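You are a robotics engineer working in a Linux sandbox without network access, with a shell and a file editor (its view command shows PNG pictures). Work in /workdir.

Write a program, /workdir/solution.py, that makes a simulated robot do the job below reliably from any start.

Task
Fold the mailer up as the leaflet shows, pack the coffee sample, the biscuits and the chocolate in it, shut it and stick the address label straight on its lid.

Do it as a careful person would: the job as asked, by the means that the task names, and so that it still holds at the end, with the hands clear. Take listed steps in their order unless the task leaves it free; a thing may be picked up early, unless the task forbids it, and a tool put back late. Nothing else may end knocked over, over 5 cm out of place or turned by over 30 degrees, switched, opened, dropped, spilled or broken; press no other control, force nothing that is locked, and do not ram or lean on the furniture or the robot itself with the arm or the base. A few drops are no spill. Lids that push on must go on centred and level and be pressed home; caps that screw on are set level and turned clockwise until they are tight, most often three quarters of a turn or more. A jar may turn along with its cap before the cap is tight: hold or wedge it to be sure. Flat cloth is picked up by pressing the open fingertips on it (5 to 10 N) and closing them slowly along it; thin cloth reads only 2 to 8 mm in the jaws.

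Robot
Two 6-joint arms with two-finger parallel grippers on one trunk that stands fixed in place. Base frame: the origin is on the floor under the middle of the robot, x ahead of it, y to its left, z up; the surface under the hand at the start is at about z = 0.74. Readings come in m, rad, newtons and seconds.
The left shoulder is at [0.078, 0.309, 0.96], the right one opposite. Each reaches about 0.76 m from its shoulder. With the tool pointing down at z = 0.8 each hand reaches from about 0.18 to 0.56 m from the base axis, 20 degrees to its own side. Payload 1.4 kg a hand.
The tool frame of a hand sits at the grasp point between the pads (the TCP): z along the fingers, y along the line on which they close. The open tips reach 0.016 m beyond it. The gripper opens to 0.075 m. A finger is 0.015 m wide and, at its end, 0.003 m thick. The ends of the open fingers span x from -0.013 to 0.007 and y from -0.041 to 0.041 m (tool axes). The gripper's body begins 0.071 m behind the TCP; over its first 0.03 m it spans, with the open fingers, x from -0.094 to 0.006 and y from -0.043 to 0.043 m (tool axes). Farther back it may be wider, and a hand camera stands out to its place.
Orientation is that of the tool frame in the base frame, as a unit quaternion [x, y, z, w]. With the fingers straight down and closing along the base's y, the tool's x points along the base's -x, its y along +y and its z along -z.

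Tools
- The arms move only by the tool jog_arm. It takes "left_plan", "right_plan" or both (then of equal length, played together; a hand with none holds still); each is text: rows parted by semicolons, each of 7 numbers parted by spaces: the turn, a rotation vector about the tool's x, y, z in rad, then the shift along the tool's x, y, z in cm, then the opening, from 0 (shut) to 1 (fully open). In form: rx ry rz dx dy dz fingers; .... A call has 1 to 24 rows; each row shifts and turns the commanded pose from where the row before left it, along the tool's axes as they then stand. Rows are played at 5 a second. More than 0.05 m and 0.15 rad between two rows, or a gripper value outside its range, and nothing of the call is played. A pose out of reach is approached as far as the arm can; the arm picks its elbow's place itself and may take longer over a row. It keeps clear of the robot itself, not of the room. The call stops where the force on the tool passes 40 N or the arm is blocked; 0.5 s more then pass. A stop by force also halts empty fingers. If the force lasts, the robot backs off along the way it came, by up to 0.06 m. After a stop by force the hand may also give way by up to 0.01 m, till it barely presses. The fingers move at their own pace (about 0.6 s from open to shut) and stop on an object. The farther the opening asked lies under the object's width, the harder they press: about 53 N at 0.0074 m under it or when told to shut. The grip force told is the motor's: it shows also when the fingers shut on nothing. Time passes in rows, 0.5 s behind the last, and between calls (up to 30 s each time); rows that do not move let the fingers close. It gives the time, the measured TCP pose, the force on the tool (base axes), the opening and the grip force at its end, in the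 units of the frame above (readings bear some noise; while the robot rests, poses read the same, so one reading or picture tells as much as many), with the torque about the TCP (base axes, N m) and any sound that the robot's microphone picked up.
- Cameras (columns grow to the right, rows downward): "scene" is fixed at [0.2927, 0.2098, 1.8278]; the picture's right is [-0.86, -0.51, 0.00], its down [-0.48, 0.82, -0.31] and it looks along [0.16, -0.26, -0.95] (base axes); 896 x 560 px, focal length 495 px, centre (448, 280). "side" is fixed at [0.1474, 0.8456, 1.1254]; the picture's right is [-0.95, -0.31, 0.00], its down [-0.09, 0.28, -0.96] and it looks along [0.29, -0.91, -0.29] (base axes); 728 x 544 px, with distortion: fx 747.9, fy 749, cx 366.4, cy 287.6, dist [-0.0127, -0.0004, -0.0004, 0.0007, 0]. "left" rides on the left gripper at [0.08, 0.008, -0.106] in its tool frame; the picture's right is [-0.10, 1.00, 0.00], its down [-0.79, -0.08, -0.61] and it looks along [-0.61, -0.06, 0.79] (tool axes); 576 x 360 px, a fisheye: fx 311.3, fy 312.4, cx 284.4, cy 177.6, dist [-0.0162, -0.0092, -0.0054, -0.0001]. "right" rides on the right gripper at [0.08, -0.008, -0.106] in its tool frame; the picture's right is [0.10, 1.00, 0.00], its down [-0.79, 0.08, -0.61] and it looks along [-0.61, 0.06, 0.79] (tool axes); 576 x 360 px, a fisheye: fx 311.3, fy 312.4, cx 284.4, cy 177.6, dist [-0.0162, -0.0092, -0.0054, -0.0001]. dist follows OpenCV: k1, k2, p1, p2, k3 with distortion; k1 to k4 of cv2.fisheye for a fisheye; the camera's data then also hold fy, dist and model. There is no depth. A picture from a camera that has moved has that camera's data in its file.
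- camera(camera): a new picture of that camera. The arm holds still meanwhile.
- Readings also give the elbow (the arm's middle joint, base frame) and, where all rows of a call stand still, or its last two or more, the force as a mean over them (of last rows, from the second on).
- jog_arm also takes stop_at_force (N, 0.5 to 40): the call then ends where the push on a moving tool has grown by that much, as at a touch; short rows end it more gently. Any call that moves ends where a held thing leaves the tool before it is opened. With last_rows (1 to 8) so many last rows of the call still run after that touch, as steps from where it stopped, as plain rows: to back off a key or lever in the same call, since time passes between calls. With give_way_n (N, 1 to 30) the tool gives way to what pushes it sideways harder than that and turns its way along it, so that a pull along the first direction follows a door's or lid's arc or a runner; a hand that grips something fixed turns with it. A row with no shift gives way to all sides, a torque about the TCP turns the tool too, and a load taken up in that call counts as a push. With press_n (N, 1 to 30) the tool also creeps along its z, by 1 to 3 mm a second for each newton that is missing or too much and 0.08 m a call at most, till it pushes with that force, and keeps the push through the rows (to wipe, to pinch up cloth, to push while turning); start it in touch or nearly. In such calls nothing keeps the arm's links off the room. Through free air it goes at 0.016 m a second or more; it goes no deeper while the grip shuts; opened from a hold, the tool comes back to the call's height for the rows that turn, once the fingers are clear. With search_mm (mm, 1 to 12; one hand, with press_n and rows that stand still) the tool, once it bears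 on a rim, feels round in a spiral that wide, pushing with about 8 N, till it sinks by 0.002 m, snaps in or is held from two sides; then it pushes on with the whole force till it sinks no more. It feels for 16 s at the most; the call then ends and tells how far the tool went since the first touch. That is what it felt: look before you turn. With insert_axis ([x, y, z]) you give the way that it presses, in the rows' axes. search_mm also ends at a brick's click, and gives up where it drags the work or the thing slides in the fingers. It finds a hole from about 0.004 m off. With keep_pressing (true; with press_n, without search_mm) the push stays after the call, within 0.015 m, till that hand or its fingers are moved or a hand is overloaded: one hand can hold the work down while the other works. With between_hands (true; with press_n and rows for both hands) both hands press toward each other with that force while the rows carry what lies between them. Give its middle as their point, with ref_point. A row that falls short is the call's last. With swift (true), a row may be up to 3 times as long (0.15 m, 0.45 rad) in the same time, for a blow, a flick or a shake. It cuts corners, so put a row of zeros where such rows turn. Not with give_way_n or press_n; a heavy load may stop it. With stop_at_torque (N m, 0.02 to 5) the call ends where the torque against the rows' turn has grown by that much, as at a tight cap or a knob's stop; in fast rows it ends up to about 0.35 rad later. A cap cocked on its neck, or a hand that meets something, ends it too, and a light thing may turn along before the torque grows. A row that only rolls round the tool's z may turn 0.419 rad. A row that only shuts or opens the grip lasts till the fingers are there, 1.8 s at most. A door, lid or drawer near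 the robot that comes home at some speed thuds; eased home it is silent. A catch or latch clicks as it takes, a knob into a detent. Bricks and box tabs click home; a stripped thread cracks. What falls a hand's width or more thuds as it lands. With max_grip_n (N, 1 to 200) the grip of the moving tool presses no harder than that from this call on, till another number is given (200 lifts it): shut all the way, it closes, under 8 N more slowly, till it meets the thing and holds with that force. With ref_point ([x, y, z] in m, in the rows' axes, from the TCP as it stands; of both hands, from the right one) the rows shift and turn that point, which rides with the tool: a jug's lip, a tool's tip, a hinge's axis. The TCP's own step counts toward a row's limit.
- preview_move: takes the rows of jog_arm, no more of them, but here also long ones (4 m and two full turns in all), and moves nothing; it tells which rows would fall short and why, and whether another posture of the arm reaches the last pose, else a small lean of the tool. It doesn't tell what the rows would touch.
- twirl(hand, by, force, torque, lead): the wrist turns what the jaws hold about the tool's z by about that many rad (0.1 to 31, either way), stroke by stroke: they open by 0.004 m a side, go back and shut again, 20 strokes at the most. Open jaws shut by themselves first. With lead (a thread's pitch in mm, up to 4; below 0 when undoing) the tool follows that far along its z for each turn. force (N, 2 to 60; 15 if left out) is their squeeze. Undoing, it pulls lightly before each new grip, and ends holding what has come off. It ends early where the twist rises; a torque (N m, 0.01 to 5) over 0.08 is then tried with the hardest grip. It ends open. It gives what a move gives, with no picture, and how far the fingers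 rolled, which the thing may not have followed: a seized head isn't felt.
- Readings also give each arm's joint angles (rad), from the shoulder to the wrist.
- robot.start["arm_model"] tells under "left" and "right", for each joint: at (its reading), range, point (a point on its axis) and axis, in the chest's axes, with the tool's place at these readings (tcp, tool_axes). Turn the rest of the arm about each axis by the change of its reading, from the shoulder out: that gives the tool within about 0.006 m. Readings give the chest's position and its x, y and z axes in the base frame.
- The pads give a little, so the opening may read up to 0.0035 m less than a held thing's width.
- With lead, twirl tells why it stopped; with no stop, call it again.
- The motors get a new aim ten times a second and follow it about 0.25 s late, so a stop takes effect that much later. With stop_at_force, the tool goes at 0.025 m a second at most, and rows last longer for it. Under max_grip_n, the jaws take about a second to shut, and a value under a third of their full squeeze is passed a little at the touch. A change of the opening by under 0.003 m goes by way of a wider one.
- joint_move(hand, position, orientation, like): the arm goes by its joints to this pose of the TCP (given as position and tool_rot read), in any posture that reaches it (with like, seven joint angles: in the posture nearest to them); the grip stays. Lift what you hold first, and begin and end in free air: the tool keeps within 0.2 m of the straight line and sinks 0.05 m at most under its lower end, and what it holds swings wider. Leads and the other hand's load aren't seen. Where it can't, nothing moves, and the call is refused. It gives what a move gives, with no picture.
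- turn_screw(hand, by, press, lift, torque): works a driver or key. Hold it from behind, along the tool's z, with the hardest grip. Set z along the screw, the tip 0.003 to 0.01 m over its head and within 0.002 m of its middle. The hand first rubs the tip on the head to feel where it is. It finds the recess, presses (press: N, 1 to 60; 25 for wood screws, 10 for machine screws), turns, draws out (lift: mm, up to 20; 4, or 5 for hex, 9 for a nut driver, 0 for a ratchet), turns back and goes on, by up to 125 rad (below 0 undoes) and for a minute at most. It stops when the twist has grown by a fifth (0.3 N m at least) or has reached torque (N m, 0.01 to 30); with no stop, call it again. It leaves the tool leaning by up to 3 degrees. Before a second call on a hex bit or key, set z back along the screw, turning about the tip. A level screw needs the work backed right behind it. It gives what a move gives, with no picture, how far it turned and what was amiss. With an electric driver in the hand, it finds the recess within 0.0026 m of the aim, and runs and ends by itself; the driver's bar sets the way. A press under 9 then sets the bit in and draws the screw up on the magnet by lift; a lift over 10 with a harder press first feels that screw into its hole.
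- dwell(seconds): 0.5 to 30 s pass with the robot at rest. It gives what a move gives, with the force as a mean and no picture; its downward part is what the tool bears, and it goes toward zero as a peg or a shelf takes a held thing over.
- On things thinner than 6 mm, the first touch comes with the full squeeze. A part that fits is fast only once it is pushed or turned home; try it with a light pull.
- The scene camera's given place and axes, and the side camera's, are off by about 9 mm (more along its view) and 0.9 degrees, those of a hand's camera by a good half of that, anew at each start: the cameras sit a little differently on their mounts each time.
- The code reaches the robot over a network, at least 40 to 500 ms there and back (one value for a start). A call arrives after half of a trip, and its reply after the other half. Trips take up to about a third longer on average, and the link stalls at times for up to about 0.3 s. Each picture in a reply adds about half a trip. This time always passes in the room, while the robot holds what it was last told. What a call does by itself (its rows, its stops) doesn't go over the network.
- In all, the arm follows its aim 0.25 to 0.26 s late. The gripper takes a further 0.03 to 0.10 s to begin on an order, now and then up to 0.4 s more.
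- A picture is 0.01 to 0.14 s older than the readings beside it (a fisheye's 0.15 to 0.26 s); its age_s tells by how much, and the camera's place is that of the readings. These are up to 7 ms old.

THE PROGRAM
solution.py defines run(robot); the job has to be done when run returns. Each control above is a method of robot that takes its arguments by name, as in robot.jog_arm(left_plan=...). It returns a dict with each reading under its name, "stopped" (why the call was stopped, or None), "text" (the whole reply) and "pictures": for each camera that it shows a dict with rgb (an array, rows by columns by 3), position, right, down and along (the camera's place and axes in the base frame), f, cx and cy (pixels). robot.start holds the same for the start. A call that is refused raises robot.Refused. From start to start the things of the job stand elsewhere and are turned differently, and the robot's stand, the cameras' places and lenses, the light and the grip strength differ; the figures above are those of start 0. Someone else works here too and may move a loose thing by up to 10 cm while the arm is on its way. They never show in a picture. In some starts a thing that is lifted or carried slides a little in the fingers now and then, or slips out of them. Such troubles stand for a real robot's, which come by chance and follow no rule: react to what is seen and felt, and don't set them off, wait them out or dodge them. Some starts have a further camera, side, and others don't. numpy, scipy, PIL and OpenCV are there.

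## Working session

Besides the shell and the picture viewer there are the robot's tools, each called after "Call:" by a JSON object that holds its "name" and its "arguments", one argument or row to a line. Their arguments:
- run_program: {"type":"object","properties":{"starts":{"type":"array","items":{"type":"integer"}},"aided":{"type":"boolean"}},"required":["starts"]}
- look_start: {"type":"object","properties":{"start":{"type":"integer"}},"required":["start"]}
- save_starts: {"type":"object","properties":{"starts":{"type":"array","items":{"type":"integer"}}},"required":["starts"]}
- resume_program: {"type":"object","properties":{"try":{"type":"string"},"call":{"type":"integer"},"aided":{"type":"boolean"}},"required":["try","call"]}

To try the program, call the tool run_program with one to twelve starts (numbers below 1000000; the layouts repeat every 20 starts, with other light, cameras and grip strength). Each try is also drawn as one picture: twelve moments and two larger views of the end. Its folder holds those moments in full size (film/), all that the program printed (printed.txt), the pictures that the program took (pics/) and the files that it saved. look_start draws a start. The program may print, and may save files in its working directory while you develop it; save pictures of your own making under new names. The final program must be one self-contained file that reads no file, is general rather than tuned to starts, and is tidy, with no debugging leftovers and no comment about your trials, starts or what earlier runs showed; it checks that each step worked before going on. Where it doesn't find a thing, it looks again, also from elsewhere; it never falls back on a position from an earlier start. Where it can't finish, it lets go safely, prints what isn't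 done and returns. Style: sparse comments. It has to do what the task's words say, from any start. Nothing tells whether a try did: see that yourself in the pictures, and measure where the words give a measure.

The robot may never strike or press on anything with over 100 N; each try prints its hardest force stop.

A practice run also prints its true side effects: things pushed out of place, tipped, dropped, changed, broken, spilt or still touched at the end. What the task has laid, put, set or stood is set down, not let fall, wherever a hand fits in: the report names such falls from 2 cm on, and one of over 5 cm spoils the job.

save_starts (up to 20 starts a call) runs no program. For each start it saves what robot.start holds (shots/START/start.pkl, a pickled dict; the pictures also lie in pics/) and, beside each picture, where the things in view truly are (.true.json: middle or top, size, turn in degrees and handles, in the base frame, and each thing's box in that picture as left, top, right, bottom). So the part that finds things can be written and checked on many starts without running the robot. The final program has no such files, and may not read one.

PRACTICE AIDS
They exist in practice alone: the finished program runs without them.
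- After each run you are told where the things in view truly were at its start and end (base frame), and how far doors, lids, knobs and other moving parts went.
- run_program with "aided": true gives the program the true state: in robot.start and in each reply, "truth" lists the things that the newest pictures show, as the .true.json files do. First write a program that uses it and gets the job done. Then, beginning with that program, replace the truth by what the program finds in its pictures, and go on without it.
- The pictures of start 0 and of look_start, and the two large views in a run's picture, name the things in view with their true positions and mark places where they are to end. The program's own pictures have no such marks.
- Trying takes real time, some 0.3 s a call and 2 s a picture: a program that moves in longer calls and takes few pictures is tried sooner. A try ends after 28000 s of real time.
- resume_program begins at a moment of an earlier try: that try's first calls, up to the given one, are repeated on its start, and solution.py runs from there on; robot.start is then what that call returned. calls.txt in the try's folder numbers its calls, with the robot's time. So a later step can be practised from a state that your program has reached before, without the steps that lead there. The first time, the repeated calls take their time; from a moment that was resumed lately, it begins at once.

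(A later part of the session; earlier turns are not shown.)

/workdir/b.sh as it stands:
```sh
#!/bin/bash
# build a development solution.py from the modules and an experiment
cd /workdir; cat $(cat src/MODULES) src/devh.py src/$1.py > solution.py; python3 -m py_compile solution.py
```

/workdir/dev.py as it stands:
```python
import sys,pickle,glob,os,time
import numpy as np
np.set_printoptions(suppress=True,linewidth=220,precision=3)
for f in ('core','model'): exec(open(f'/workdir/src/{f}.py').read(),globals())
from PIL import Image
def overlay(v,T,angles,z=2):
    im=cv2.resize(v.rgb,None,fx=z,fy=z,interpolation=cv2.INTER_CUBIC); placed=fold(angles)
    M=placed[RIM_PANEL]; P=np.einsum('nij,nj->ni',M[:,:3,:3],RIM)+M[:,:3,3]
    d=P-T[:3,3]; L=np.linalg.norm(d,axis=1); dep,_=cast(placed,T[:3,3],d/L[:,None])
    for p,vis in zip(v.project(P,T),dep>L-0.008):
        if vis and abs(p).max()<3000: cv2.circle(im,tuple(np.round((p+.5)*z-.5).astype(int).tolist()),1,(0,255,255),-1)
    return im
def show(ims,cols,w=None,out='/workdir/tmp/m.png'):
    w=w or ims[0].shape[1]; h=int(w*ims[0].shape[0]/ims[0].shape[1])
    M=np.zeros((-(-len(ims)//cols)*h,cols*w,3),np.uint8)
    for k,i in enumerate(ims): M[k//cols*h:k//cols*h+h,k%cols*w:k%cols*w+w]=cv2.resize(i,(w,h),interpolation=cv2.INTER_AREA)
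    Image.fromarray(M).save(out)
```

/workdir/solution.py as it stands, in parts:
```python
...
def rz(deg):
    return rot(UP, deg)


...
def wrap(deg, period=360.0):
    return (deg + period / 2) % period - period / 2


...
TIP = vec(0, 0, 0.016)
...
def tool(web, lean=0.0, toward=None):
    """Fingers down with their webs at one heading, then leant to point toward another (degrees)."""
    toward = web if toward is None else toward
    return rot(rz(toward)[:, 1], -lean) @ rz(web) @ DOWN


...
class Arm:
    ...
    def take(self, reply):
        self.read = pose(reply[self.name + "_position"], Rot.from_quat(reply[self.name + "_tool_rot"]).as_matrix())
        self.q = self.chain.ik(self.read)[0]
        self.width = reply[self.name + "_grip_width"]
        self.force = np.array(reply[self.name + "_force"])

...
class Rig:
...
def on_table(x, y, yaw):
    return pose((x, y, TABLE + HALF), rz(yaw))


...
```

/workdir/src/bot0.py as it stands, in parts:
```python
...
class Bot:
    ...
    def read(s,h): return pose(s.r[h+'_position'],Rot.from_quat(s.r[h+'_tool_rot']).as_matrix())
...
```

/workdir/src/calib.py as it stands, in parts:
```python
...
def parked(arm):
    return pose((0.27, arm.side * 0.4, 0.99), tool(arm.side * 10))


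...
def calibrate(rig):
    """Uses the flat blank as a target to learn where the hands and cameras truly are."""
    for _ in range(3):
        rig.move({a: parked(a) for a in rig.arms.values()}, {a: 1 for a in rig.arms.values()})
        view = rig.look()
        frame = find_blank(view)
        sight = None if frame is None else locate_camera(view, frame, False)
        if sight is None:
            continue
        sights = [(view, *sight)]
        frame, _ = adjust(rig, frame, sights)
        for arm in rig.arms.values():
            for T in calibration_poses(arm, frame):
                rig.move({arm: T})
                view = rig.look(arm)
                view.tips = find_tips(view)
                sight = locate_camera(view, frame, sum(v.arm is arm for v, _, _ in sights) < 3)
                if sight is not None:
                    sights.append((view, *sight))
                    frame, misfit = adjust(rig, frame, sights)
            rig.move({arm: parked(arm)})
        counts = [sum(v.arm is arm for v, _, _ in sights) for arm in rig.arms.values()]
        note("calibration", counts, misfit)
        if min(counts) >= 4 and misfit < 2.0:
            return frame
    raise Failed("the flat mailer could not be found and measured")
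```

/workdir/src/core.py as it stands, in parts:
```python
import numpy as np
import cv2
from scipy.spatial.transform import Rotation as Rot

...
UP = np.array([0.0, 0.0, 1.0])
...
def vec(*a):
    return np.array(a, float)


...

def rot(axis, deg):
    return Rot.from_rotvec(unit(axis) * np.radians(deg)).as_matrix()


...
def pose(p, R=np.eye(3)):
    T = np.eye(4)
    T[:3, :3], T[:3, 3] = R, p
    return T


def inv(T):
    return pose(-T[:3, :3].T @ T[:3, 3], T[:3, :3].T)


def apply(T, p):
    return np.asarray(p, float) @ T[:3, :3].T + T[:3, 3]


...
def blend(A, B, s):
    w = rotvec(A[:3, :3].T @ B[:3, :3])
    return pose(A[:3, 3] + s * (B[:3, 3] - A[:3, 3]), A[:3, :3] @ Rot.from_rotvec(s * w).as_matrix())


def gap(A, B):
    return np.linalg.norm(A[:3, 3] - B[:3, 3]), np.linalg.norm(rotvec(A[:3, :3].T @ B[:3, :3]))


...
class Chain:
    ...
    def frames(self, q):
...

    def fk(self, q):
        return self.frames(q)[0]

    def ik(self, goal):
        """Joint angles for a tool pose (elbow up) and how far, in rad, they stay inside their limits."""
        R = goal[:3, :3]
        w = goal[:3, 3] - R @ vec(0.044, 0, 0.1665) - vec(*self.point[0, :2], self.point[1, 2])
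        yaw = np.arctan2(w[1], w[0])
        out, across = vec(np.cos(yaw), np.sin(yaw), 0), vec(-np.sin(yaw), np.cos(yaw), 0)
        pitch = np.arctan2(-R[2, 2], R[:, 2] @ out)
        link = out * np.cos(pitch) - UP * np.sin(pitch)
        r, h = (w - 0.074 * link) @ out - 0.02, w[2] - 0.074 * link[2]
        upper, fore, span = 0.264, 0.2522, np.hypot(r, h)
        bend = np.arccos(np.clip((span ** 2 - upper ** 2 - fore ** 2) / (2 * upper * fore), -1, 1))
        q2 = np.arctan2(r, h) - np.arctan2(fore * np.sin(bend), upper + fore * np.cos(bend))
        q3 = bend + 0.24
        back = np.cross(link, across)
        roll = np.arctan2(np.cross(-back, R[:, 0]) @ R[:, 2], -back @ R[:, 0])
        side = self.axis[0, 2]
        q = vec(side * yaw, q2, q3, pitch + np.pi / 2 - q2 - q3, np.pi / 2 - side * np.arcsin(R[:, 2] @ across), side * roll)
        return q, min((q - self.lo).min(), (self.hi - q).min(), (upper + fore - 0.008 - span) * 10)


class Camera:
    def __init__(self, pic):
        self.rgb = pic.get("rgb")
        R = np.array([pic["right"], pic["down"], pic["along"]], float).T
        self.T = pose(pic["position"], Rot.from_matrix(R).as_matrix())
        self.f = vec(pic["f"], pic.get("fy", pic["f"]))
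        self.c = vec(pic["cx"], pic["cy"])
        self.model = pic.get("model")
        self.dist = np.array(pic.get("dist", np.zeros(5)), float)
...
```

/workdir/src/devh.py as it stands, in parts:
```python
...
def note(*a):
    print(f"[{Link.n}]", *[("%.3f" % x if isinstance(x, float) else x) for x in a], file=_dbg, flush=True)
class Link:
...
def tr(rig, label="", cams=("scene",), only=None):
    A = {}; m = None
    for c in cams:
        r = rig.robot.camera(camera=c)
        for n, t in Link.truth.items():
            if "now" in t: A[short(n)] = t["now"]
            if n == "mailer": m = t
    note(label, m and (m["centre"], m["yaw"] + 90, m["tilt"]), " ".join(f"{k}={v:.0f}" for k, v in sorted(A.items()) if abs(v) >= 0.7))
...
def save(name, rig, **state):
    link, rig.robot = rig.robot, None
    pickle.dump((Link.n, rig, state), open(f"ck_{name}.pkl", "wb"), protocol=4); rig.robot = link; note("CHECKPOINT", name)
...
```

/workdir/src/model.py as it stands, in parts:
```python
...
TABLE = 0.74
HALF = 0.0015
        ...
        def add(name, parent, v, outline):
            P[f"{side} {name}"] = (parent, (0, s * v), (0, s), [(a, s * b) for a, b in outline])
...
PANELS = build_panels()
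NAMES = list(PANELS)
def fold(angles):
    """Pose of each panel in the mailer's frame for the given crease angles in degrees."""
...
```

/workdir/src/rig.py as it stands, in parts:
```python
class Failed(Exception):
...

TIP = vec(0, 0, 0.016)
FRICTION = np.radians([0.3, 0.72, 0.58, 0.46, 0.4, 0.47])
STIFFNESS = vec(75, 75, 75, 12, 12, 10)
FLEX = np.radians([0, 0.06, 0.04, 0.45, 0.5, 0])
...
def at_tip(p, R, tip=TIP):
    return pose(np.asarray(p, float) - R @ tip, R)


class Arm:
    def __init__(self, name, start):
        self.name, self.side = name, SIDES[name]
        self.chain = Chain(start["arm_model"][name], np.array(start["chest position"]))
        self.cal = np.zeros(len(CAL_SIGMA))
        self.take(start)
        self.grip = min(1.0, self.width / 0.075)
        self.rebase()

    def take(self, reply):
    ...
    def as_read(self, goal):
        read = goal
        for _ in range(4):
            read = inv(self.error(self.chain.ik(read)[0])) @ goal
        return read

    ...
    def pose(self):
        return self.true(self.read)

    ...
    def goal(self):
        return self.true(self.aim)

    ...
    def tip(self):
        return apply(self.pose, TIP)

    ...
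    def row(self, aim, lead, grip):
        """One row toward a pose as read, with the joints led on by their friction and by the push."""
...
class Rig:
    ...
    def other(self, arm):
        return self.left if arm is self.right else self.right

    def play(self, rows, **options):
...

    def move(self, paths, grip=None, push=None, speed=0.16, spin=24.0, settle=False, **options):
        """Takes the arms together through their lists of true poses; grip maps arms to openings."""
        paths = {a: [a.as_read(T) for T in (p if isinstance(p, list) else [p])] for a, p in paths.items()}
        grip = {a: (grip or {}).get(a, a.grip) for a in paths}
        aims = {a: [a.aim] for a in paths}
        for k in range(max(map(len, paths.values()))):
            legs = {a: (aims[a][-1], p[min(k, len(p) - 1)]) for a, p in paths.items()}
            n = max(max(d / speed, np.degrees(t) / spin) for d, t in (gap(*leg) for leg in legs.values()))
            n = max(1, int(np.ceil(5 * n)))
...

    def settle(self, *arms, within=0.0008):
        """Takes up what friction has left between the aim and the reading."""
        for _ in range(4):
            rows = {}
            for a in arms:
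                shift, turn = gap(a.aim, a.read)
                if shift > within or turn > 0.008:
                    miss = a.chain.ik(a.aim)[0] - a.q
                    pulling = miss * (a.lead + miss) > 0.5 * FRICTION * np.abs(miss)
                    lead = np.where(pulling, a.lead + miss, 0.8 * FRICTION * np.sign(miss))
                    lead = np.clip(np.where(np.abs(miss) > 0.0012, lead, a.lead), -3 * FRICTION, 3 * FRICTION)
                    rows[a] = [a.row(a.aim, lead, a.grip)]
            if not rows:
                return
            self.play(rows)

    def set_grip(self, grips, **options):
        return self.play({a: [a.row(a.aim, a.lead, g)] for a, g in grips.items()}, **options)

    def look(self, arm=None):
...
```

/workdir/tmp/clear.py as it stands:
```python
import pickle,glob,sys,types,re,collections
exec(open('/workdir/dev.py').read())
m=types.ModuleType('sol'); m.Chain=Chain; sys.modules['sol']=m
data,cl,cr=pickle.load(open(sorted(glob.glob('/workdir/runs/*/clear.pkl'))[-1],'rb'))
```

View /workdir/tmp/m.png

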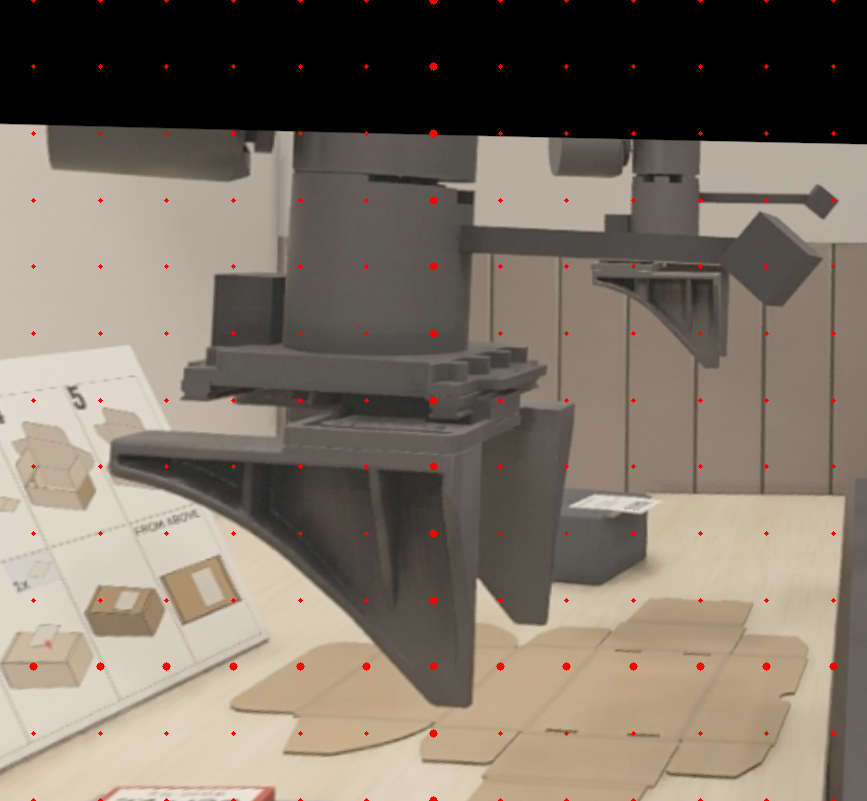

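```bash
cd /workdir; python3 - <<'E'
s=open('src/core.py').read()
a=s.index('    def ik(self, goal):'); b=s.index('class Camera:')
s=s[:a]+'''    def solve(self, goal):
        """For tool poses: joint angles (elbow up), their margin to the limits, and points along the arm."""
        R = goal[..., :3, :3]
        x, z = R[..., 0], R[..., 2]
        root = vec(*self.point[0, :2], self.point[1, 2])
        w = goal[..., :3, 3] - R @ vec(0.044, 0, 0.1665) - root
        yaw = np.arctan2(w[..., 1], w[..., 0])
        out = np.stack([np.cos(yaw), np.sin(yaw), 0 * yaw], -1)
        across = np.cross(UP, out)
        pitch = np.arctan2(-z[..., 2], dot(z, out))
        link = out * np.cos(pitch)[..., None] - UP * np.sin(pitch)[..., None]
        fore_end = w - 0.074 * link
        r, h = dot(fore_end, out) - 0.02, fore_end[..., 2]
        upper, fore, span = 0.264, 0.2522, np.hypot(r, h)
        bend = np.arccos(np.clip((span ** 2 - upper ** 2 - fore ** 2) / (2 * upper * fore), -1, 1))
        q2 = np.arctan2(r, h) - np.arctan2(fore * np.sin(bend), upper + fore * np.cos(bend))
        q3 = bend + 0.24
        front = np.cross(across, link)
        roll = np.arctan2(dot(np.cross(front, x), z), dot(front, x))
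        side = self.axis[0, 2]
        swing = np.pi / 2 - side * np.arcsin(np.clip(dot(z, across), -1, 1))
        q = np.stack([side * yaw, q2, q3, pitch + np.pi / 2 - q2 - q3, swing, side * roll], -1)
        margin = np.minimum(np.minimum(q - self.lo, self.hi - q).min(-1), (upper + fore - 0.008 - span) * 10)
        elbow = out * (0.02 + upper * np.sin(q2))[..., None] + UP * (upper * np.cos(q2))[..., None]
        limb = [elbow + s * (fore_end - elbow) for s in np.linspace(0, 1, 6)]
        limb += [w, w - 0.06 * front, fore_end - 0.045 * front + 0.02 * link, 0.7 * elbow, 0.4 * elbow]
        return q, margin, root + np.stack(limb, -2)

    def ik(self, goal):
        return self.solve(goal)[:2]


'''+s[b:]
s=s.replace('''def rot(axis''','''def dot(a, b):
    return (a * b).sum(-1)


def rot(axis''')
open('src/core.py','w').write(s)
E
cat > src/space.py <<'E'


LIMB_RADII = vec(50, 42, 40, 38, 36, 38, 36, 36, 30, 42, 42) / 1000
FINGER = np.array([(5, 14, 1.8), (-3, 14, 1.8), (4.5, 6, 2.7), (-9, 6, 2.5), (3.5, -3, 3.6), (-16, -2, 3), (-6, -4, 3.4),
                   (2.5, -12, 4.6), (-23, -10, 3.6), (-10, -15, 4.6), (1.5, -22, 5.8), (-31, -18, 4.2), (-15, -27, 6),
                   (0, -34, 7.2), (-39, -27, 5), (-25, -40, 7.5), (-1.5, -47, 8.7), (-48, -35, 5.5), (-58, -43, 6),
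                   (-3, -61, 10), (-23, -60, 10), (-44, -57, 10), (-70, -52, 7), (-85, -60, 9)]) / 1000
BODY = np.array([(x, y, -84, 13) for x in (-14, -44, -74) for y in (-31, 0, 31)]
                + [(-44, 0, -110, 30), (-44, 0, -138, 30), (-80, 0, -105, 14), (0, 0, -123, 7), (16, 0, -123, 7),
                   (32, 0, -123, 7), (48, 0, -123, 7), (64, 0, -123, 7), (87, 0, -116, 19)]) / 1000


def hand_balls(width, side):
    """The hand as balls (x, y, z, radius) in its tool frame; those nearest the fingertips come first."""
    fingers = [(x, s * (width / 2 + r), z, r) for x, z, r in FINGER for s in (1, -1)]
    body = BODY.copy()
    body[-1, 1] = side * 0.008
    return np.r_[fingers, body]


def arm_balls(arm, tools, width):
    """Joint angles, their margin, and the balls of hand and arm, for tool poses as they are read."""
    q, margin, limb = arm.chain.solve(tools)
    hand = hand_balls(width, arm.side)
    centres = np.einsum("...ij,kj->...ki", tools[..., :3, :3], hand[:, :3]) + tools[..., None, :3, 3]
    return q, margin, np.concatenate([centres, limb], -2), np.r_[hand[:, 3], LIMB_RADII]
E
python3 - <<'E'
exec(open('/workdir/tmp/clear.py').read()); exec(open('/workdir/src/space.py').read())
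A=lambda c,s:types.SimpleNamespace(chain=c,side=s)
L,R=A(cl,1),A(cr,-1)
print(cr.solve(cr.T0), cr.q0)
rows=[]
for k,Ts,Lp,t,_ in data:
    m=re.search(r'\(row (\d+): ([^;]*)',t)
    if m and int(m[1])<=2: continue
    _,_,C,r=arm_balls(R,np.array(Ts),0.075)
    if k=='beam':
        D=np.linalg.norm(np.maximum(np.stack([C[...,0]-.16,C[...,2]-.86],-1),0),axis=-1)-r; D=D[...,None]
    else:
        if m and 'body' in m[2]: continue
        _,_,Cl,rl=arm_balls(L,Lp,0.0)
        D=np.linalg.norm(C[:,:,None]-Cl,axis=-1)-r[:,None]-rl
    d=D.reshape(len(Ts),-1).min(1)
    if m:
        i=int(m[1])-2; rows.append((k,1,round(d[i-1]*1e3),round(d[i]*1e3),tuple(map(int,np.unravel_index(D[i].argmin(),D[i].shape)))))
    else: rows.append((k,0,round(d.min()*1e3)))
for k in ('beam','hand'):
    print(k,'fail at',sorted([r[3] for r in rows if r[0]==k and r[1]]))
    print(k,'worst',sorted([r[2:] for r in rows if r[0]==k and r[1]],key=lambda r:-r[1])[:14])
    print(k,'ok',sorted([r[2] for r in rows if r[0]==k and not r[1]])[:15])
E
```

```text
(array([0.581, 0.339, 1.516, 1.278, 1.563, 0.582]), np.float64(0.25788020319971783), array([[ 0.15 , -0.241,  1.209],
       [ 0.192, -0.213,  1.207],
       [ 0.234, -0.185,  1.205],
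       [ 0.276, -0.158,  1.203],
       [ 0.318, -0.13 ,  1.2  ],
       [ 0.361, -0.102,  1.198],
       [ 0.361, -0.102,  1.124],
       [ 0.411, -0.069,  1.125],
       [ 0.398, -0.078,  1.179],
       [ 0.123, -0.259,  1.135],
       [ 0.096, -0.276,  1.06 ]])) [0.581 0.339 1.517 1.277 1.563 0.582]
beam fail at [-19, -17, -13, -11, -11, -9, -7, -5, -5, -4, -4, -3, -2, -1, 0, 0, 1, 1, 1, 1, 2, 2, 2, 2, 2, 2, 2, 3, 3, 4, 5, 5, 5, 5, 5, 6, 6, 7, 8, 8, 8, 8, 8, 8, 10, 10, 12, 16, 35]
beam worst [(43, 35, (15, 0)), (24, 16, (14, 0)), (18, 12, (20, 0)), (18, 10, (46, 0)), (18, 10, (46, 0)), (16, 8, (38, 0)), (16, 8, (47, 0)), (16, 8, (38, 0)), (13, 8, (44, 0)), (15, 8, (56, 0)), (16, 8, (38, 0)), (15, 7, (41, 0)), (11, 6, (65, 0)), (14, 6, (38, 0))]
beam ok [-5, -1, 1, 3, 3, 5, 9, 13, 15, 16, 17, 18, 24, 26, 30]
hand fail at [-35, -27, -24, -23, -21, -20, -19, -19, -19, -19, -19, -18, -18, -18, -17, -17, -17, -17, -17, -16, -16, -16, -16, -15, -15, -15, -15, -15, -15, -14, -14, -14, -14, -13, -13, -13, -13, -13, -13, -12, -12, -12, -12, -12, -12, -12, -12, -12, -11, -11, -11, -11, -11, -11, -11, -11, -11, -11, -10, -10, -10, -10, -10, -10, -10, -10, -10, -10, -9, -9, -9, -9, -9, -9, -8, -8, -8, -8, -8, -7, -7, -7, -6, -6, -6, -6, -5, -5, -5, -4, -4, -4, -4, -4, -4, -4, -3, -3, -3, -3, -3, -2, -2, -2, -2, -1, -1, -1, 0, 0, 0, 0, 0, 0, 1, 2, 3, 3, 3, 3, 4, 5, 5, 5, 7, 8, 8, 11]
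hand worst [(18, 11, (73, 73)), (15, 8, (73, 73)), (15, 8, (71, 73)), (11, 7, (73, 47)), (12, 5, (38, 54)), (5, 5, (73, 54)), (13, 5, (72, 73)), (11, 4, (73, 73)), (11, 3, (38, 51)), (2, 3, (73, 65)), (6, 3, (44, 48)), (10, 3, (73, 73)), (2, 2, (73, 73)), (9, 1, (46, 28))]
hand ok [-29, -22, -21, -20, -19, -18, -18, -18, -18, -17, -17, -16, -16, -16, -15]
```

```bash
cd /workdir; python3 - <<'E'
s=open('src/core.py').read()
s=s.replace('''    def fk(self, q):
        return self.frames(q)[0]
''','''    def fk(self, q):
        q = np.asarray(q)
        T = self.T0
        for k in range(5, -1, -1):
            R = Rot.from_rotvec(np.outer(q[..., k] - self.q0[k], self.axis[k])).as_matrix()
            T = pose(self.point[k] - R @ self.point[k], R) @ T
        return T.reshape(*q.shape[:-1], 4, 4)
''')
s=s.replace('''    T = np.eye(4)
    T[:3, :3], T[:3, 3] = R, p
    return T
''','''    T = np.zeros((*np.broadcast_shapes(np.shape(p)[:-1], R.shape[:-2]), 4, 4))
    T[..., :3, :3], T[..., :3, 3], T[..., 3, 3] = R, p, 1
    return T
''')
open('src/core.py','w').write(s)

s=open('src/rig.py').read()
a=s.index('    def move(self'); b=s.index('    def settle(')
s=s[:a]+'''    def move(self, paths, speed=0.16, spin=24.0, settle=False, **options):
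        """Takes the arms together through their lists of steps or true poses."""
        paths = {a: [s if isinstance(s, Step) else Step(s) for s in (p if isinstance(p, list) else [p])] for a, p in paths.items()}
        marks = {a: [(a.aim, a.push, a.grip)] for a in paths}
        for k in range(max(map(len, paths.values()))):
            legs, n = {}, 1
            for a, path in paths.items():
                step, (aim, push, grip) = path[min(k, len(path) - 1)], marks[a][-1]
                goal = a.as_read(step.pose)
                legs[a] = aim, goal, push, np.array(step.push, float), grip if step.width is None else step.width / OPEN
                shift, turn = gap(aim, goal)
                n = max(n, 5 * shift / (step.speed or speed), 5 * np.degrees(turn) / spin, np.abs(step.push - push).max() / 4)
            n = int(np.ceil(n - 0.1))
            for a, (aim, goal, push, force, grip) in legs.items():
                marks[a] += [(blend(aim, goal, s), push + s * (force - push), grip) for s in np.arange(1, n + 1) / n]
        joints = {a: a.chain.ik(np.array([m[0] for m in marks[a]])) for a in paths}
        for a, (_, room) in joints.items():
            if room[1:].min() < min(0.01, room[0] - 0.005):
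                raise Failed(f"the {a.name} arm cannot reach {np.round(marks[a][-1][0][:3, 3], 3)}")
        rows = {a: [] for a in paths}
        for a, (q, _) in joints.items():
            for (aim, a.push, grip), change in zip(marks[a][1:], np.diff(q, axis=0)):
                rows[a].append(a.row(aim, np.clip(a.lead + 6 * change, -FRICTION, FRICTION), grip))
        stopped = self.play(rows, **options)
        if settle and not stopped:
            self.settle(*paths)
        return stopped

'''+s[b:]
s=s.replace('''class Arm:
''','''@dataclass
class Step:
    """A true pose of the tool, the force to exert there, the opening, and the speed of the way to it."""
    pose: np.ndarray
    push: tuple = (0, 0, 0)
    width: float = None
    speed: float = None


class Arm:
''')
s=s.replace("TIP = vec(0, 0, 0.016)\n","TIP = vec(0, 0, 0.016)\nOPEN = 0.075\n").replace("self.width / 0.075","self.width / OPEN")
s=s.replace('''    def set_grip(self, grips, **options):
        return self.play({a: [a.row(a.aim, a.lead, g)] for a, g in grips.items()}, **options)
''','''    def set_width(self, arm, width, **options):
        return self.play({arm: [arm.row(arm.aim, arm.lead, width / OPEN)]}, **options)
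''')
open('src/rig.py','w').write(s)
s=open('src/core.py').read()
open('src/core.py','w').write(s.replace("import numpy as np\n","from dataclasses import dataclass, replace\n\nimport numpy as np\n",1))
s=open('src/calib.py').read()
s=s.replace("rig.move({a: parked(a) for a in rig.arms.values()}, {a: 1 for a in rig.arms.values()})","rig.move({a: Step(parked(a), width=OPEN) for a in rig.arms.values()})")
open('src/calib.py','w').write(s)
E
cat >> src/space.py <<'E'


def rectangle(a, b):
    return np.array([(-a, -b), (a, -b), (a, b), (-a, b)]) / 2


def block(name, frame, outline, half, margin):
    """A convex prism about the plane z = 0 of a frame: its side planes, its middle plane, half its height."""
    edge = np.roll(outline, -1, 0) - outline
    out = np.c_[edge[:, 1], -edge[:, 0]] / np.linalg.norm(edge, axis=1, keepdims=True)
    sides = np.c_[out, 0 * out[:, 0], -dot(out, outline)]
    planes = np.r_[np.resize(sides, (8, 4)), [(0, 0, 1, 0)]] @ inv(frame)
    return name, planes, half, margin


def card_blocks(frame, angles, margin=0.005):
    return [block(name, frame @ T, PANELS[name][3], HALF, margin) for name, T in zip(NAMES, fold(angles))]


TABLE_BLOCK = block("table", pose((0.5, 0, TABLE - 0.1)), rectangle(2, 3), 0.1, 0.008)
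BEAM_BLOCK = block("beam", pose((0, 0, 0.66)), rectangle(0.32, 3), 0.2, 0.012)


def block_gaps(blocks, points):
    planes, half = np.array([b[1] for b in blocks], np.float32), np.array([b[2] for b in blocks], np.float32)
    flat = points.reshape(-1, 3).astype(np.float32)
    d = (planes[..., :3].reshape(-1, 3) @ flat.T).reshape(len(blocks), 9, -1) + planes[..., 3:]
    side, up = d[:, :8].max(1), np.abs(d[:, 8]) - half[:, None]
    gaps = np.hypot(np.maximum(side, 0), np.maximum(up, 0)) + np.minimum(np.maximum(side, up), 0)
    return gaps.reshape(len(blocks), *points.shape[:-1])


class Clearance:
    """Tells by how much poses of one arm lack room, with the other arm standing still."""

    def __init__(self, arm, other):
        self.arm = arm
        _, _, self.others, self.other_radii = arm_balls(other, other.aim, other.width)
        self.other_error = other.goal @ inv(other.aim)

    def lack(self, reads, error, width, blocks, tip=None):
        """Shortfall in m for each kind of obstacle; things may come close near the touching point, tip."""
        q, room, centres, radii = arm_balls(self.arm, reads, width)
        true = np.einsum("...ij,...kj->...ki", error[..., :3, :3], centres) + error[..., None, :3, 3]
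        need = np.array([b[3] for b in blocks])[:, None] + 0 * radii
        if tip is not None:
            hand = hand_balls(width, self.arm.side)
            need[:, :len(hand)] = np.minimum(need[:, :len(hand)], 0.1 * np.linalg.norm(hand[:, :3] - tip, axis=1) - 0.004)
        rows = [*(need[:, None] + radii - block_gaps(blocks, true)).max(-1)]
        rows.append((BEAM_BLOCK[3] + radii - np.minimum(*block_gaps([BEAM_BLOCK], np.array([centres, true]))[0])).max(-1))
        near = 0 * rows[0] - 1
        for mine, theirs in ((centres, self.others), (true, apply(self.other_error, self.others))):
            d = cdist(mine.reshape(-1, 3), theirs) - self.other_radii
            near = np.maximum(near, (0.01 + radii - d.min(1).reshape(len(reads), -1)).max(-1))
        return np.array(rows + [near, (0.07 - room) / 5]), q


@dataclass
class Touch:
    """Where a point of the hand is to be, with the hand's preferred turn and how far that may give (degrees)."""
    at: np.ndarray
    turn: np.ndarray
    blocks: list
    tip: np.ndarray
    width: float
    give: tuple
    push: tuple = (0, 0, 0)
    speed: float = None


def fit_path(clearance, touches):
    """Steps through the touches with the turns of the hand that have room and change least; and what room lacks."""
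    arm = clearance.arm
    spans = np.max([t.give for t in touches], 0)
    grid = np.stack(np.meshgrid(*[np.linspace(-1, 1, 9 if s > 20 else 5) if s else [0] for s in spans]), -1).reshape(-1, 3)
    total, trail, last = 0, [], None
    for t in touches:
        tilt = grid * t.give
        R = Rot.from_euler("z", tilt[:, 2:], True).as_matrix() @ t.turn @ Rot.from_euler("xy", tilt[:, :2], True).as_matrix()
        poses = pose(t.at - R @ t.tip, R)
        error = arm.error(arm.chain.ik(at_tip(t.at, t.turn, t.tip))[0])
        lack, q = clearance.lack(inv(error) @ poses, error, t.width, t.blocks, t.tip)
        cost = (grid ** 2).sum(1) + (np.maximum(lack, 0) / 0.001).sum(0) + ((np.maximum(lack, 0) / 0.002) ** 2).sum(0)
        back = None
        if last is not None:
            change = total[:, None] + cdist(last[0], tilt, "sqeuclidean") / 15 ** 2 + 100 * (cdist(last[1], q, "chebyshev") > 1.6)
            back, total = change.argmin(0), change.min(0)
        total, last = total + cost, (tilt, q)
        trail.append((t, poses, lack, back, tilt))
    k, steps, worst = total.argmin(), [], (0, "")
    for t, poses, lack, back, tilt in trail[::-1]:
        steps.insert(0, Step(poses[k], t.push, t.width, t.speed))
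        names = [b[0] for b in t.blocks] + ["beam", "other arm", "reach"]
        worst = max(worst, (lack[:, k].max(), names[lack[:, k].argmax()]))
        trace(t, tilt[k], lack[:, k], names)
        k = None if back is None else back[k]
    return steps, worst


def find_way(clearance, goal, width, blocks):
    """True poses along a free way of the arm to a goal, or None."""
    arm, rng = clearance.arm, np.random.default_rng(0)
    ends = np.array([arm.aim, arm.as_read(goal)])
    qs = arm.chain.ik(ends)[0]
    errors = np.array([arm.error(q) for q in qs])

    def lacking(q):
        reads = arm.chain.fk(q)
        far = cdist(q, qs)
        share = far[:, 0] / (far.sum(1) + 1e-9)
        error = errors[0] + share[:, None, None] * (errors[1] - errors[0])
        return np.max([clearance.lack(reads, error, w, blocks)[0] for w in {width, arm.grip * OPEN}], 0), far

    allowed = np.maximum(lacking(qs)[0], 0) + 0.001

    def free(q):
        lack, far = lacking(q)
        return (lack <= (allowed[:, None] * np.clip(2 - far / 0.15, 0, 1)).max(-1)).all(0)

    def line(a, b):
        return np.linspace(a, b, 2 + int(np.abs((b - a) * REACH).sum() / 0.012))

    if free(line(*qs)).all():
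        route = qs
    else:
        route = None
        for count in (120, 500):
            seeds = [blend(*ends, s) for s in rng.choice([0, 0, 0.25, 0.5, 0.75, 1, 1], count)]
            size = rng.random((count, 1)) ** 1.5
            shift = size * (rng.normal(size=(count, 3)) * 0.06 + vec(0, arm.side * 0.04, 0.12))
            turn = Rot.from_rotvec(size * rng.normal(size=(count, 3)) * 0.3).as_matrix()
            nodes = np.array([pose(T[:3, 3] + d, R @ T[:3, :3]) for T, d, R in zip(seeds, shift, turn)])
            nodes = np.clip(arm.chain.ik(nodes)[0], arm.chain.lo + 0.1, arm.chain.hi - 0.1)
            nodes = np.r_[qs, nodes[free(nodes)]]
            length, checked = cdist(nodes * REACH, nodes * REACH) + 0.02, set()
            for _ in range(4 * count):
                total, before = dijkstra(length, indices=1, return_predecessors=True)
                if total[0] > 50:
                    break
                chain = [0]
                while chain[-1] != 1:
                    chain.append(before[chain[-1]])
                for i, j in zip(chain, chain[1:]):
                    if (i, j) not in checked and not free(line(nodes[i], nodes[j])).all():
                        length[i, j] = length[j, i] = 100
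                        break
                    checked.add((i, j))
                else:
                    route = nodes[chain]
                    break
            if route is not None:
                break
        else:
            return None
    legs = [np.linspace(a, b, 2 + int(max(np.abs(b - a).max() / 0.14, np.linalg.norm((b - a) * REACH) / 0.04)))[1:] for a, b in zip(route, route[1:])]
    return [arm.true(T) for T in arm.chain.fk(np.concatenate(legs))[:-1]] + [goal]
E
python3 - <<'E'
s=open('/workdir/src/space.py').read()
s=s.replace("FINGER = ","REACH = vec(0.45, 0.45, 0.35, 0.27, 0.2, 0.1)\nFINGER = ",1)
open('/workdir/src/space.py','w').write(s)
s=open('/workdir/src/core.py').read()
s=s.replace("from scipy.spatial.transform","from scipy.sparse.csgraph import dijkstra\nfrom scipy.spatial.distance import cdist\nfrom scipy.spatial.transform",1)
open('/workdir/src/core.py','w').write(s)
E
echo "src/core.py src/model.py src/rig.py src/space.py src/calib.py src/fold.py" > src/MODULES; python3 -c "import scipy; print(scipy.__version__)"
```

```text
1.16.1
```

```bash
cd /workdir; cat > src/fold.py <<'E'


def heading(d):
    return np.degrees(np.arctan2(d[1], d[0]))


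def pad(turn, width, side):
    """The end of the inner pad of that finger which stands toward the given direction."""
    return vec(0.001, np.sign(turn[:, 1] @ side) * width / 2, 0.016)


class Job:
    def __init__(self, rig, frame, things):
        self.rig, self.frame, self.things = rig, frame, things
        self.angles = dict.fromkeys(NAMES, 0.0)

    def blocks(self, angles={}, without=(), margin=0.005):
        card = card_blocks(self.frame, {**self.angles, **angles}, margin)
        return [TABLE_BLOCK, *self.things, *(b for b in card if b[0] not in without)]

    def touch(self, at, turn, tip=TIP, width=0.0, give=(0, 0, 0), push=(0, 0, 0), speed=None, angles={}, without=()):
        """A touch given in the mailer's frame."""
        W = self.frame[:3, :3]
        return Touch(apply(self.frame, at), W @ turn, self.blocks(angles, without), vec(*tip), width, give, W @ push, speed)

    def on(self, name, point, angles={}):
        """Where a point of the flat blank (mm) lies once the creases are bent."""
        return apply(fold({**self.angles, **angles})[NAMES.index(name)], vec(*point) / 1000)

    def clearance(self, arm):
        return Clearance(arm, self.rig.other(arm))

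    def plan(self, arm, *choices):
        """The steps of the first choice of touches that has room, else of the one that lacks least."""
        best = None
        for touches in choices:
            steps, (lack, what) = fit_path(self.clearance(arm), touches)
            if best is None or lack < best[0]:
                best = lack, what, steps
            if lack < 0.002:
                break
        note("  plan", arm.name, "lack %.1f" % (best[0] * 1e3), best[1])
        if best[0] > 0.007:
            raise Failed(f"the {arm.name} hand has no room ({best[1]})")
        return best[2]

    def go(self, arm, step, settle=True):
        step = step if isinstance(step, Step) else Step(step)
        width = arm.grip * OPEN if step.width is None else step.width
        way = find_way(self.clearance(arm), step.pose, width, self.blocks(margin=0.012))
        if way is None:
            raise Failed(f"the {arm.name} hand has no free way")
        self.rig.move({arm: [Step(T, width=width) for T in way]}, speed=0.22, spin=38, settle=settle)

    def perform(self, arm, steps, speed=0.08):
        self.go(arm, steps[0])
        self.rig.move({arm: steps[1:]}, speed=speed, spin=32)

    def park(self, arm):
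        self.go(arm, parked(arm), settle=False)

    def hold(self, arm, u, v, lean=35, width=0.05, force=20, toward=None):
        """Presses the mailer down with both fingertips."""
        toward = -90 * arm.side if toward is None else toward
        turn = tool(toward, lean)
        tip = vec(-0.005 if lean > 0 else 0.005, 0, 0.016)
        steps = self.plan(arm, [self.touch((u, v, z), turn, tip, width, (0, 15, 30), (0, 0, -f)) for z, f in ((0.025, 0), (0.004, 2), (0.004, force))])
        self.perform(arm, steps, 0.04)

    def let_go(self, arm, rise=0.025):
        T = arm.goal
        self.rig.move({arm: [Step(T), Step(pose(T[:3, 3] + rise * UP, T[:3, :3]))]}, speed=0.08)

    def drag(self, arm, goal):
        self.hold(arm, 0, 0, 15, 0.07, 10, heading(self.frame[:3, :3].T @ (self.frame[:3, 3] - arm.chain.point[0])))
        grasp = inv(self.frame) @ arm.goal
        self.rig.move({arm: [Step(blend(self.frame, goal, s) @ grasp, (0, 0, -10)) for s in (0.25, 0.5, 0.75, 1)]}, speed=0.06, spin=15)
        self.frame = goal
        self.let_go(arm)

    def lift_edge(self, arm, names, hinge, out, radius, to, force=7.0, width=0.045):
        """Raises a flat panel by pressing a pad against its free edge and following its arc."""
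        hinge, out = vec(*hinge), vec(*out)
        choices = []
        for web in sorted(heading(out) + vec(90, -90), key=lambda w: abs(wrap(w + 25 * arm.side))):
            turn = tool(web, 8, heading(-out))
            kw = dict(turn=turn, tip=pad(turn, width, out), width=width, give=(0, 25, 0))
            edge = hinge + radius * out
            touches = [self.touch(edge + 0.007 * out + 0.018 * UP, **kw),
                       self.touch(edge + 0.007 * out, push=-3 * UP, speed=0.03, **kw),
                       self.touch(edge - 0.001 * out, push=-3 * UP - (force + 2) * out, speed=0.02, without=names, **kw)]
            for a in np.linspace(0, to, 6)[1:]:
                ray = rot(np.cross(out, UP), a) @ out
                angles = {n: a / len(names) for n in names}
                touches.append(self.touch(hinge + radius * ray, push=-force * ray, speed=0.06, angles=angles, without=names, **kw))
            touches.append(self.touch(hinge + (radius + 0.02) * ray, angles=angles, without=names, **kw))
            choices.append(touches)
        self.perform(arm, self.plan(arm, *choices))
        self.angles.update({n: 0.45 * to / len(names) for n in names})

    def fold_over(self, arm, name, hinge, out, radius, carried=(), seconds=4.0):
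        """Gets under a raised panel, lays it right over and presses the crease."""
        hinge, out = vec(*hinge), vec(*out)
        axis, choices = np.cross(out, UP), []
        for web in sorted(heading(out) + vec(90, -90), key=lambda w: abs(wrap(w + 25 * arm.side))):
            kw = dict(give=(15, 20, 30), without=(name, *carried))
            touches = [self.touch(hinge + (radius + 0.028) * out + z * UP, tool(web, 40, heading(-out)), give=kw["give"]) for z in (0.03, 0.008)]
            for a in (12, 35, 60, 85, 110, 135, 155, 172):
                turn = tool(web, np.interp(a, (35, 135), (40, 12)), heading(-out))
                R = rot(axis, a)
                touches.append(self.touch(hinge + R @ (radius * out - 0.003 * UP), turn, push=R @ UP * 2, angles={name: a}, **kw))
            touches.append(self.touch(hinge - radius * out + 0.007 * UP, turn, push=-10 * UP, angles={name: 176}, **kw))
            for a in (150, 120, 90, 60):
                turn = tool(web, np.interp(a, (35, 135), (40, 12)), heading(-out))
                touches.append(self.touch(hinge + rot(axis, a) @ (radius * out - 0.003 * UP), turn, angles={name: max(a, 92)}, **kw))
            choices.append(touches)
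        steps = self.plan(arm, *choices)
        self.perform(arm, steps[:-4])
        tr(self.rig, "   pressed", ("scene", arm.name))
        self.rig.robot.dwell(seconds=seconds)
        self.rig.move({arm: steps[-4:]}, speed=0.1, spin=32)
        self.angles[name] = 92.0
E
cat >> src/devh.py <<'E'
VERBOSE = False
def trace(t, tilt, lack, names):
    if VERBOSE or lack.max() > 0.002:
        note("     key", t.at, "tilt", tilt, {n: round(float(l) * 1e3, 1) for n, l in zip(names, lack) if l > 0.0005})
def things17():
    return [block("board", pose((0.499, 0.298, 0.753), rz(-6)), rectangle(0.29, 0.16), 0.013, 0.012),
            block("feeder", pose((0.462, -0.367, 0.779), rz(-11)), rectangle(0.15, 0.12), 0.039, 0.018),
            block("leaflet", pose((0.75, -0.11, 0.87), rz(-6) @ rot((0, 1, 0), -62)), rectangle(0.3, 0.44), 0.004, 0.02)]
def true_frame():
    m = Link.truth["mailer"]; return on_table(*m["centre"][:2], m["yaw"] + 90)
def keep(name, job):
    save(name, job.rig, F=job.frame, A=job.angles)
def resume(robot, run, name):
    rig, S = load(robot, run, name)
    job = Job(rig, S["F"], things17()); job.angles.update(S.get("A", {}))
    return job
E
cat > fake.py <<'E'
# kinematic stand-in for the robot, to check plans offline:  python3 fake.py [start]
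import sys, pickle, os, numpy as np, types
from scipy.spatial.transform import Rotation as Rot
os.chdir('/workdir/tmp')
sol = types.ModuleType('sol'); sys.modules['sol'] = sol
exec(compile(open('/workdir/solution.py').read(), 'solution.py', 'exec'), sol.__dict__)
class Fake:
    Refused = RuntimeError
    def __init__(s, start):
        s.start = pickle.load(open(f'/workdir/shots/{start}/start.pkl', 'rb')); s.t = 0; s.log = []
        s.T = {h: sol.pose(s.start[h + '_position'], Rot.from_quat(s.start[h + '_tool_rot']).as_matrix()) for h in sol.HANDS}
        s.w = {h: .075 for h in sol.HANDS}
    def reply(s):
        r = dict(stopped=None, text='')
        for h in sol.HANDS:
            T = s.rig.arms[h].aim
            r.update({h + '_position': T[:3, 3], h + '_tool_rot': Rot.from_matrix(T[:3, :3]).as_quat(), h + '_grip_width': max(s.rig.arms[h].grip * .075, 0), h + '_force': np.zeros(3)})
        return r
    def jog_arm(s, **kw):
        for h in sol.HANDS:
            if h + '_plan' in kw:
                rows = np.array([r.split() for r in kw[h + '_plan'].split(';')], float)
                if np.linalg.norm(rows[:, :3], axis=1).max() > .15 or np.linalg.norm(rows[:, 3:6], axis=1).max() > 5: print('ROW TOO LONG', h, np.linalg.norm(rows[:, :3], axis=1).max(), np.linalg.norm(rows[:, 3:6], axis=1).max())
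        s.t += len(rows) / 5 + .6
        return s.reply()
    def dwell(s, seconds): s.t += seconds; return s.reply()
fake = Fake(int(sys.argv[1]) if len(sys.argv) > 1 else 17)
sol.FAKE = True
sol.note = lambda *a: print(*[("%.3f" % x if isinstance(x, float) else x) for x in a])
sol.tr = lambda *a, **k: None
sol.save = lambda *a, **k: None
_load = sol.load
def load(robot, run, name):
    rig, S = _load(robot, run, name); fake.rig = rig; return rig, S
sol.load = load
_init = sol.Rig.__init__
def init(self, robot): _init(self, robot); fake.rig = self
sol.Rig.__init__ = init
sol.fake = fake
import time; t0 = time.time()
try: sol.main(fake)
finally: print('robot time %.0f s, cpu %.0f s' % (fake.t, time.time() - t0))
E
sed -i 's/^VERBOSE = False/VERBOSE = FAKE = False/' src/devh.py
cat > src/x1.py <<'E'
def main(robot):
    job=resume(robot,'007_start17','cal'); rig=job.rig
    L,R=rig.left,rig.right
    off=None
    if not FAKE:
        tr(rig,'start'); off=job.frame@inv(true_frame())
    job.drag(L,pose((0.345,-0.03,TABLE+HALF)))
    if not FAKE:
        tr(rig,'dragged',('scene','left')); job.frame=off@true_frame(); note(job.frame[:3,3])
    for s,arm,other in ((-1,R,L),(1,L,R)):
        name=arm.name+' back ear'
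        job.hold(other,0.092,-s*0.04,30)
        job.lift_edge(arm,[name],(0.09,s*0.09,0),(0,s,0),0.054,70)
        tr(rig,'lifted',('scene',arm.name))
        job.fold_over(arm,name,(0.09,s*0.09,0),(0,s,0),0.04)
        tr(rig,'folded',('scene',arm.name))
        job.let_go(other)
        job.park(other); job.park(arm)
    keep('ears',job)
E
./b.sh x1; python3 fake.py
```

```text
  plan left lack 0.0 
  plan left lack 0.1 back
  plan right lack 0.0 
  plan right lack 0.0 
  plan right lack 0.1 back
  plan left lack 0.0 
  plan left lack 0.0 
ROW TOO LONG right 0.1642825718084545 3.6965420060104823
robot time 78 s, cpu 7 s
```

```bash
cd /workdir; ls; ls src; wc -l src/*.py; cat b.sh d.sh; cat src/MODULES
```

```text
__pycache__
b.sh
d.sh
dev.py
fake.py
mont.py
pics
runs
shots
solution.py
src
start0
tmp
MODULES
bot0.py
calib.py
core.py
devh.py
fold.py
model.py
rig.py
space.py
x0.py
x1.py
   34 src/bot0.py
  146 src/calib.py
  175 src/core.py
   72 src/devh.py
  122 src/fold.py
  176 src/model.py
  183 src/rig.py
  183 src/space.py
   22 src/x0.py
   19 src/x1.py
 1132 total
#!/bin/bash
# build a development solution.py from the modules and an experiment
cd /workdir; cat $(cat src/MODULES) src/devh.py src/$1.py > solution.py; python3 -m py_compile solution.py
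#!/bin/bash
cd /workdir; n=$(ls runs | tail -1 | cut -c1-3); for d in runs/${n}_*; do echo "== $d"; tail -n ${1:-60} $d/dbg.txt | cut -c1-${2:-220}; done
src/core.py src/model.py src/rig.py src/space.py src/calib.py src/fold.py
```

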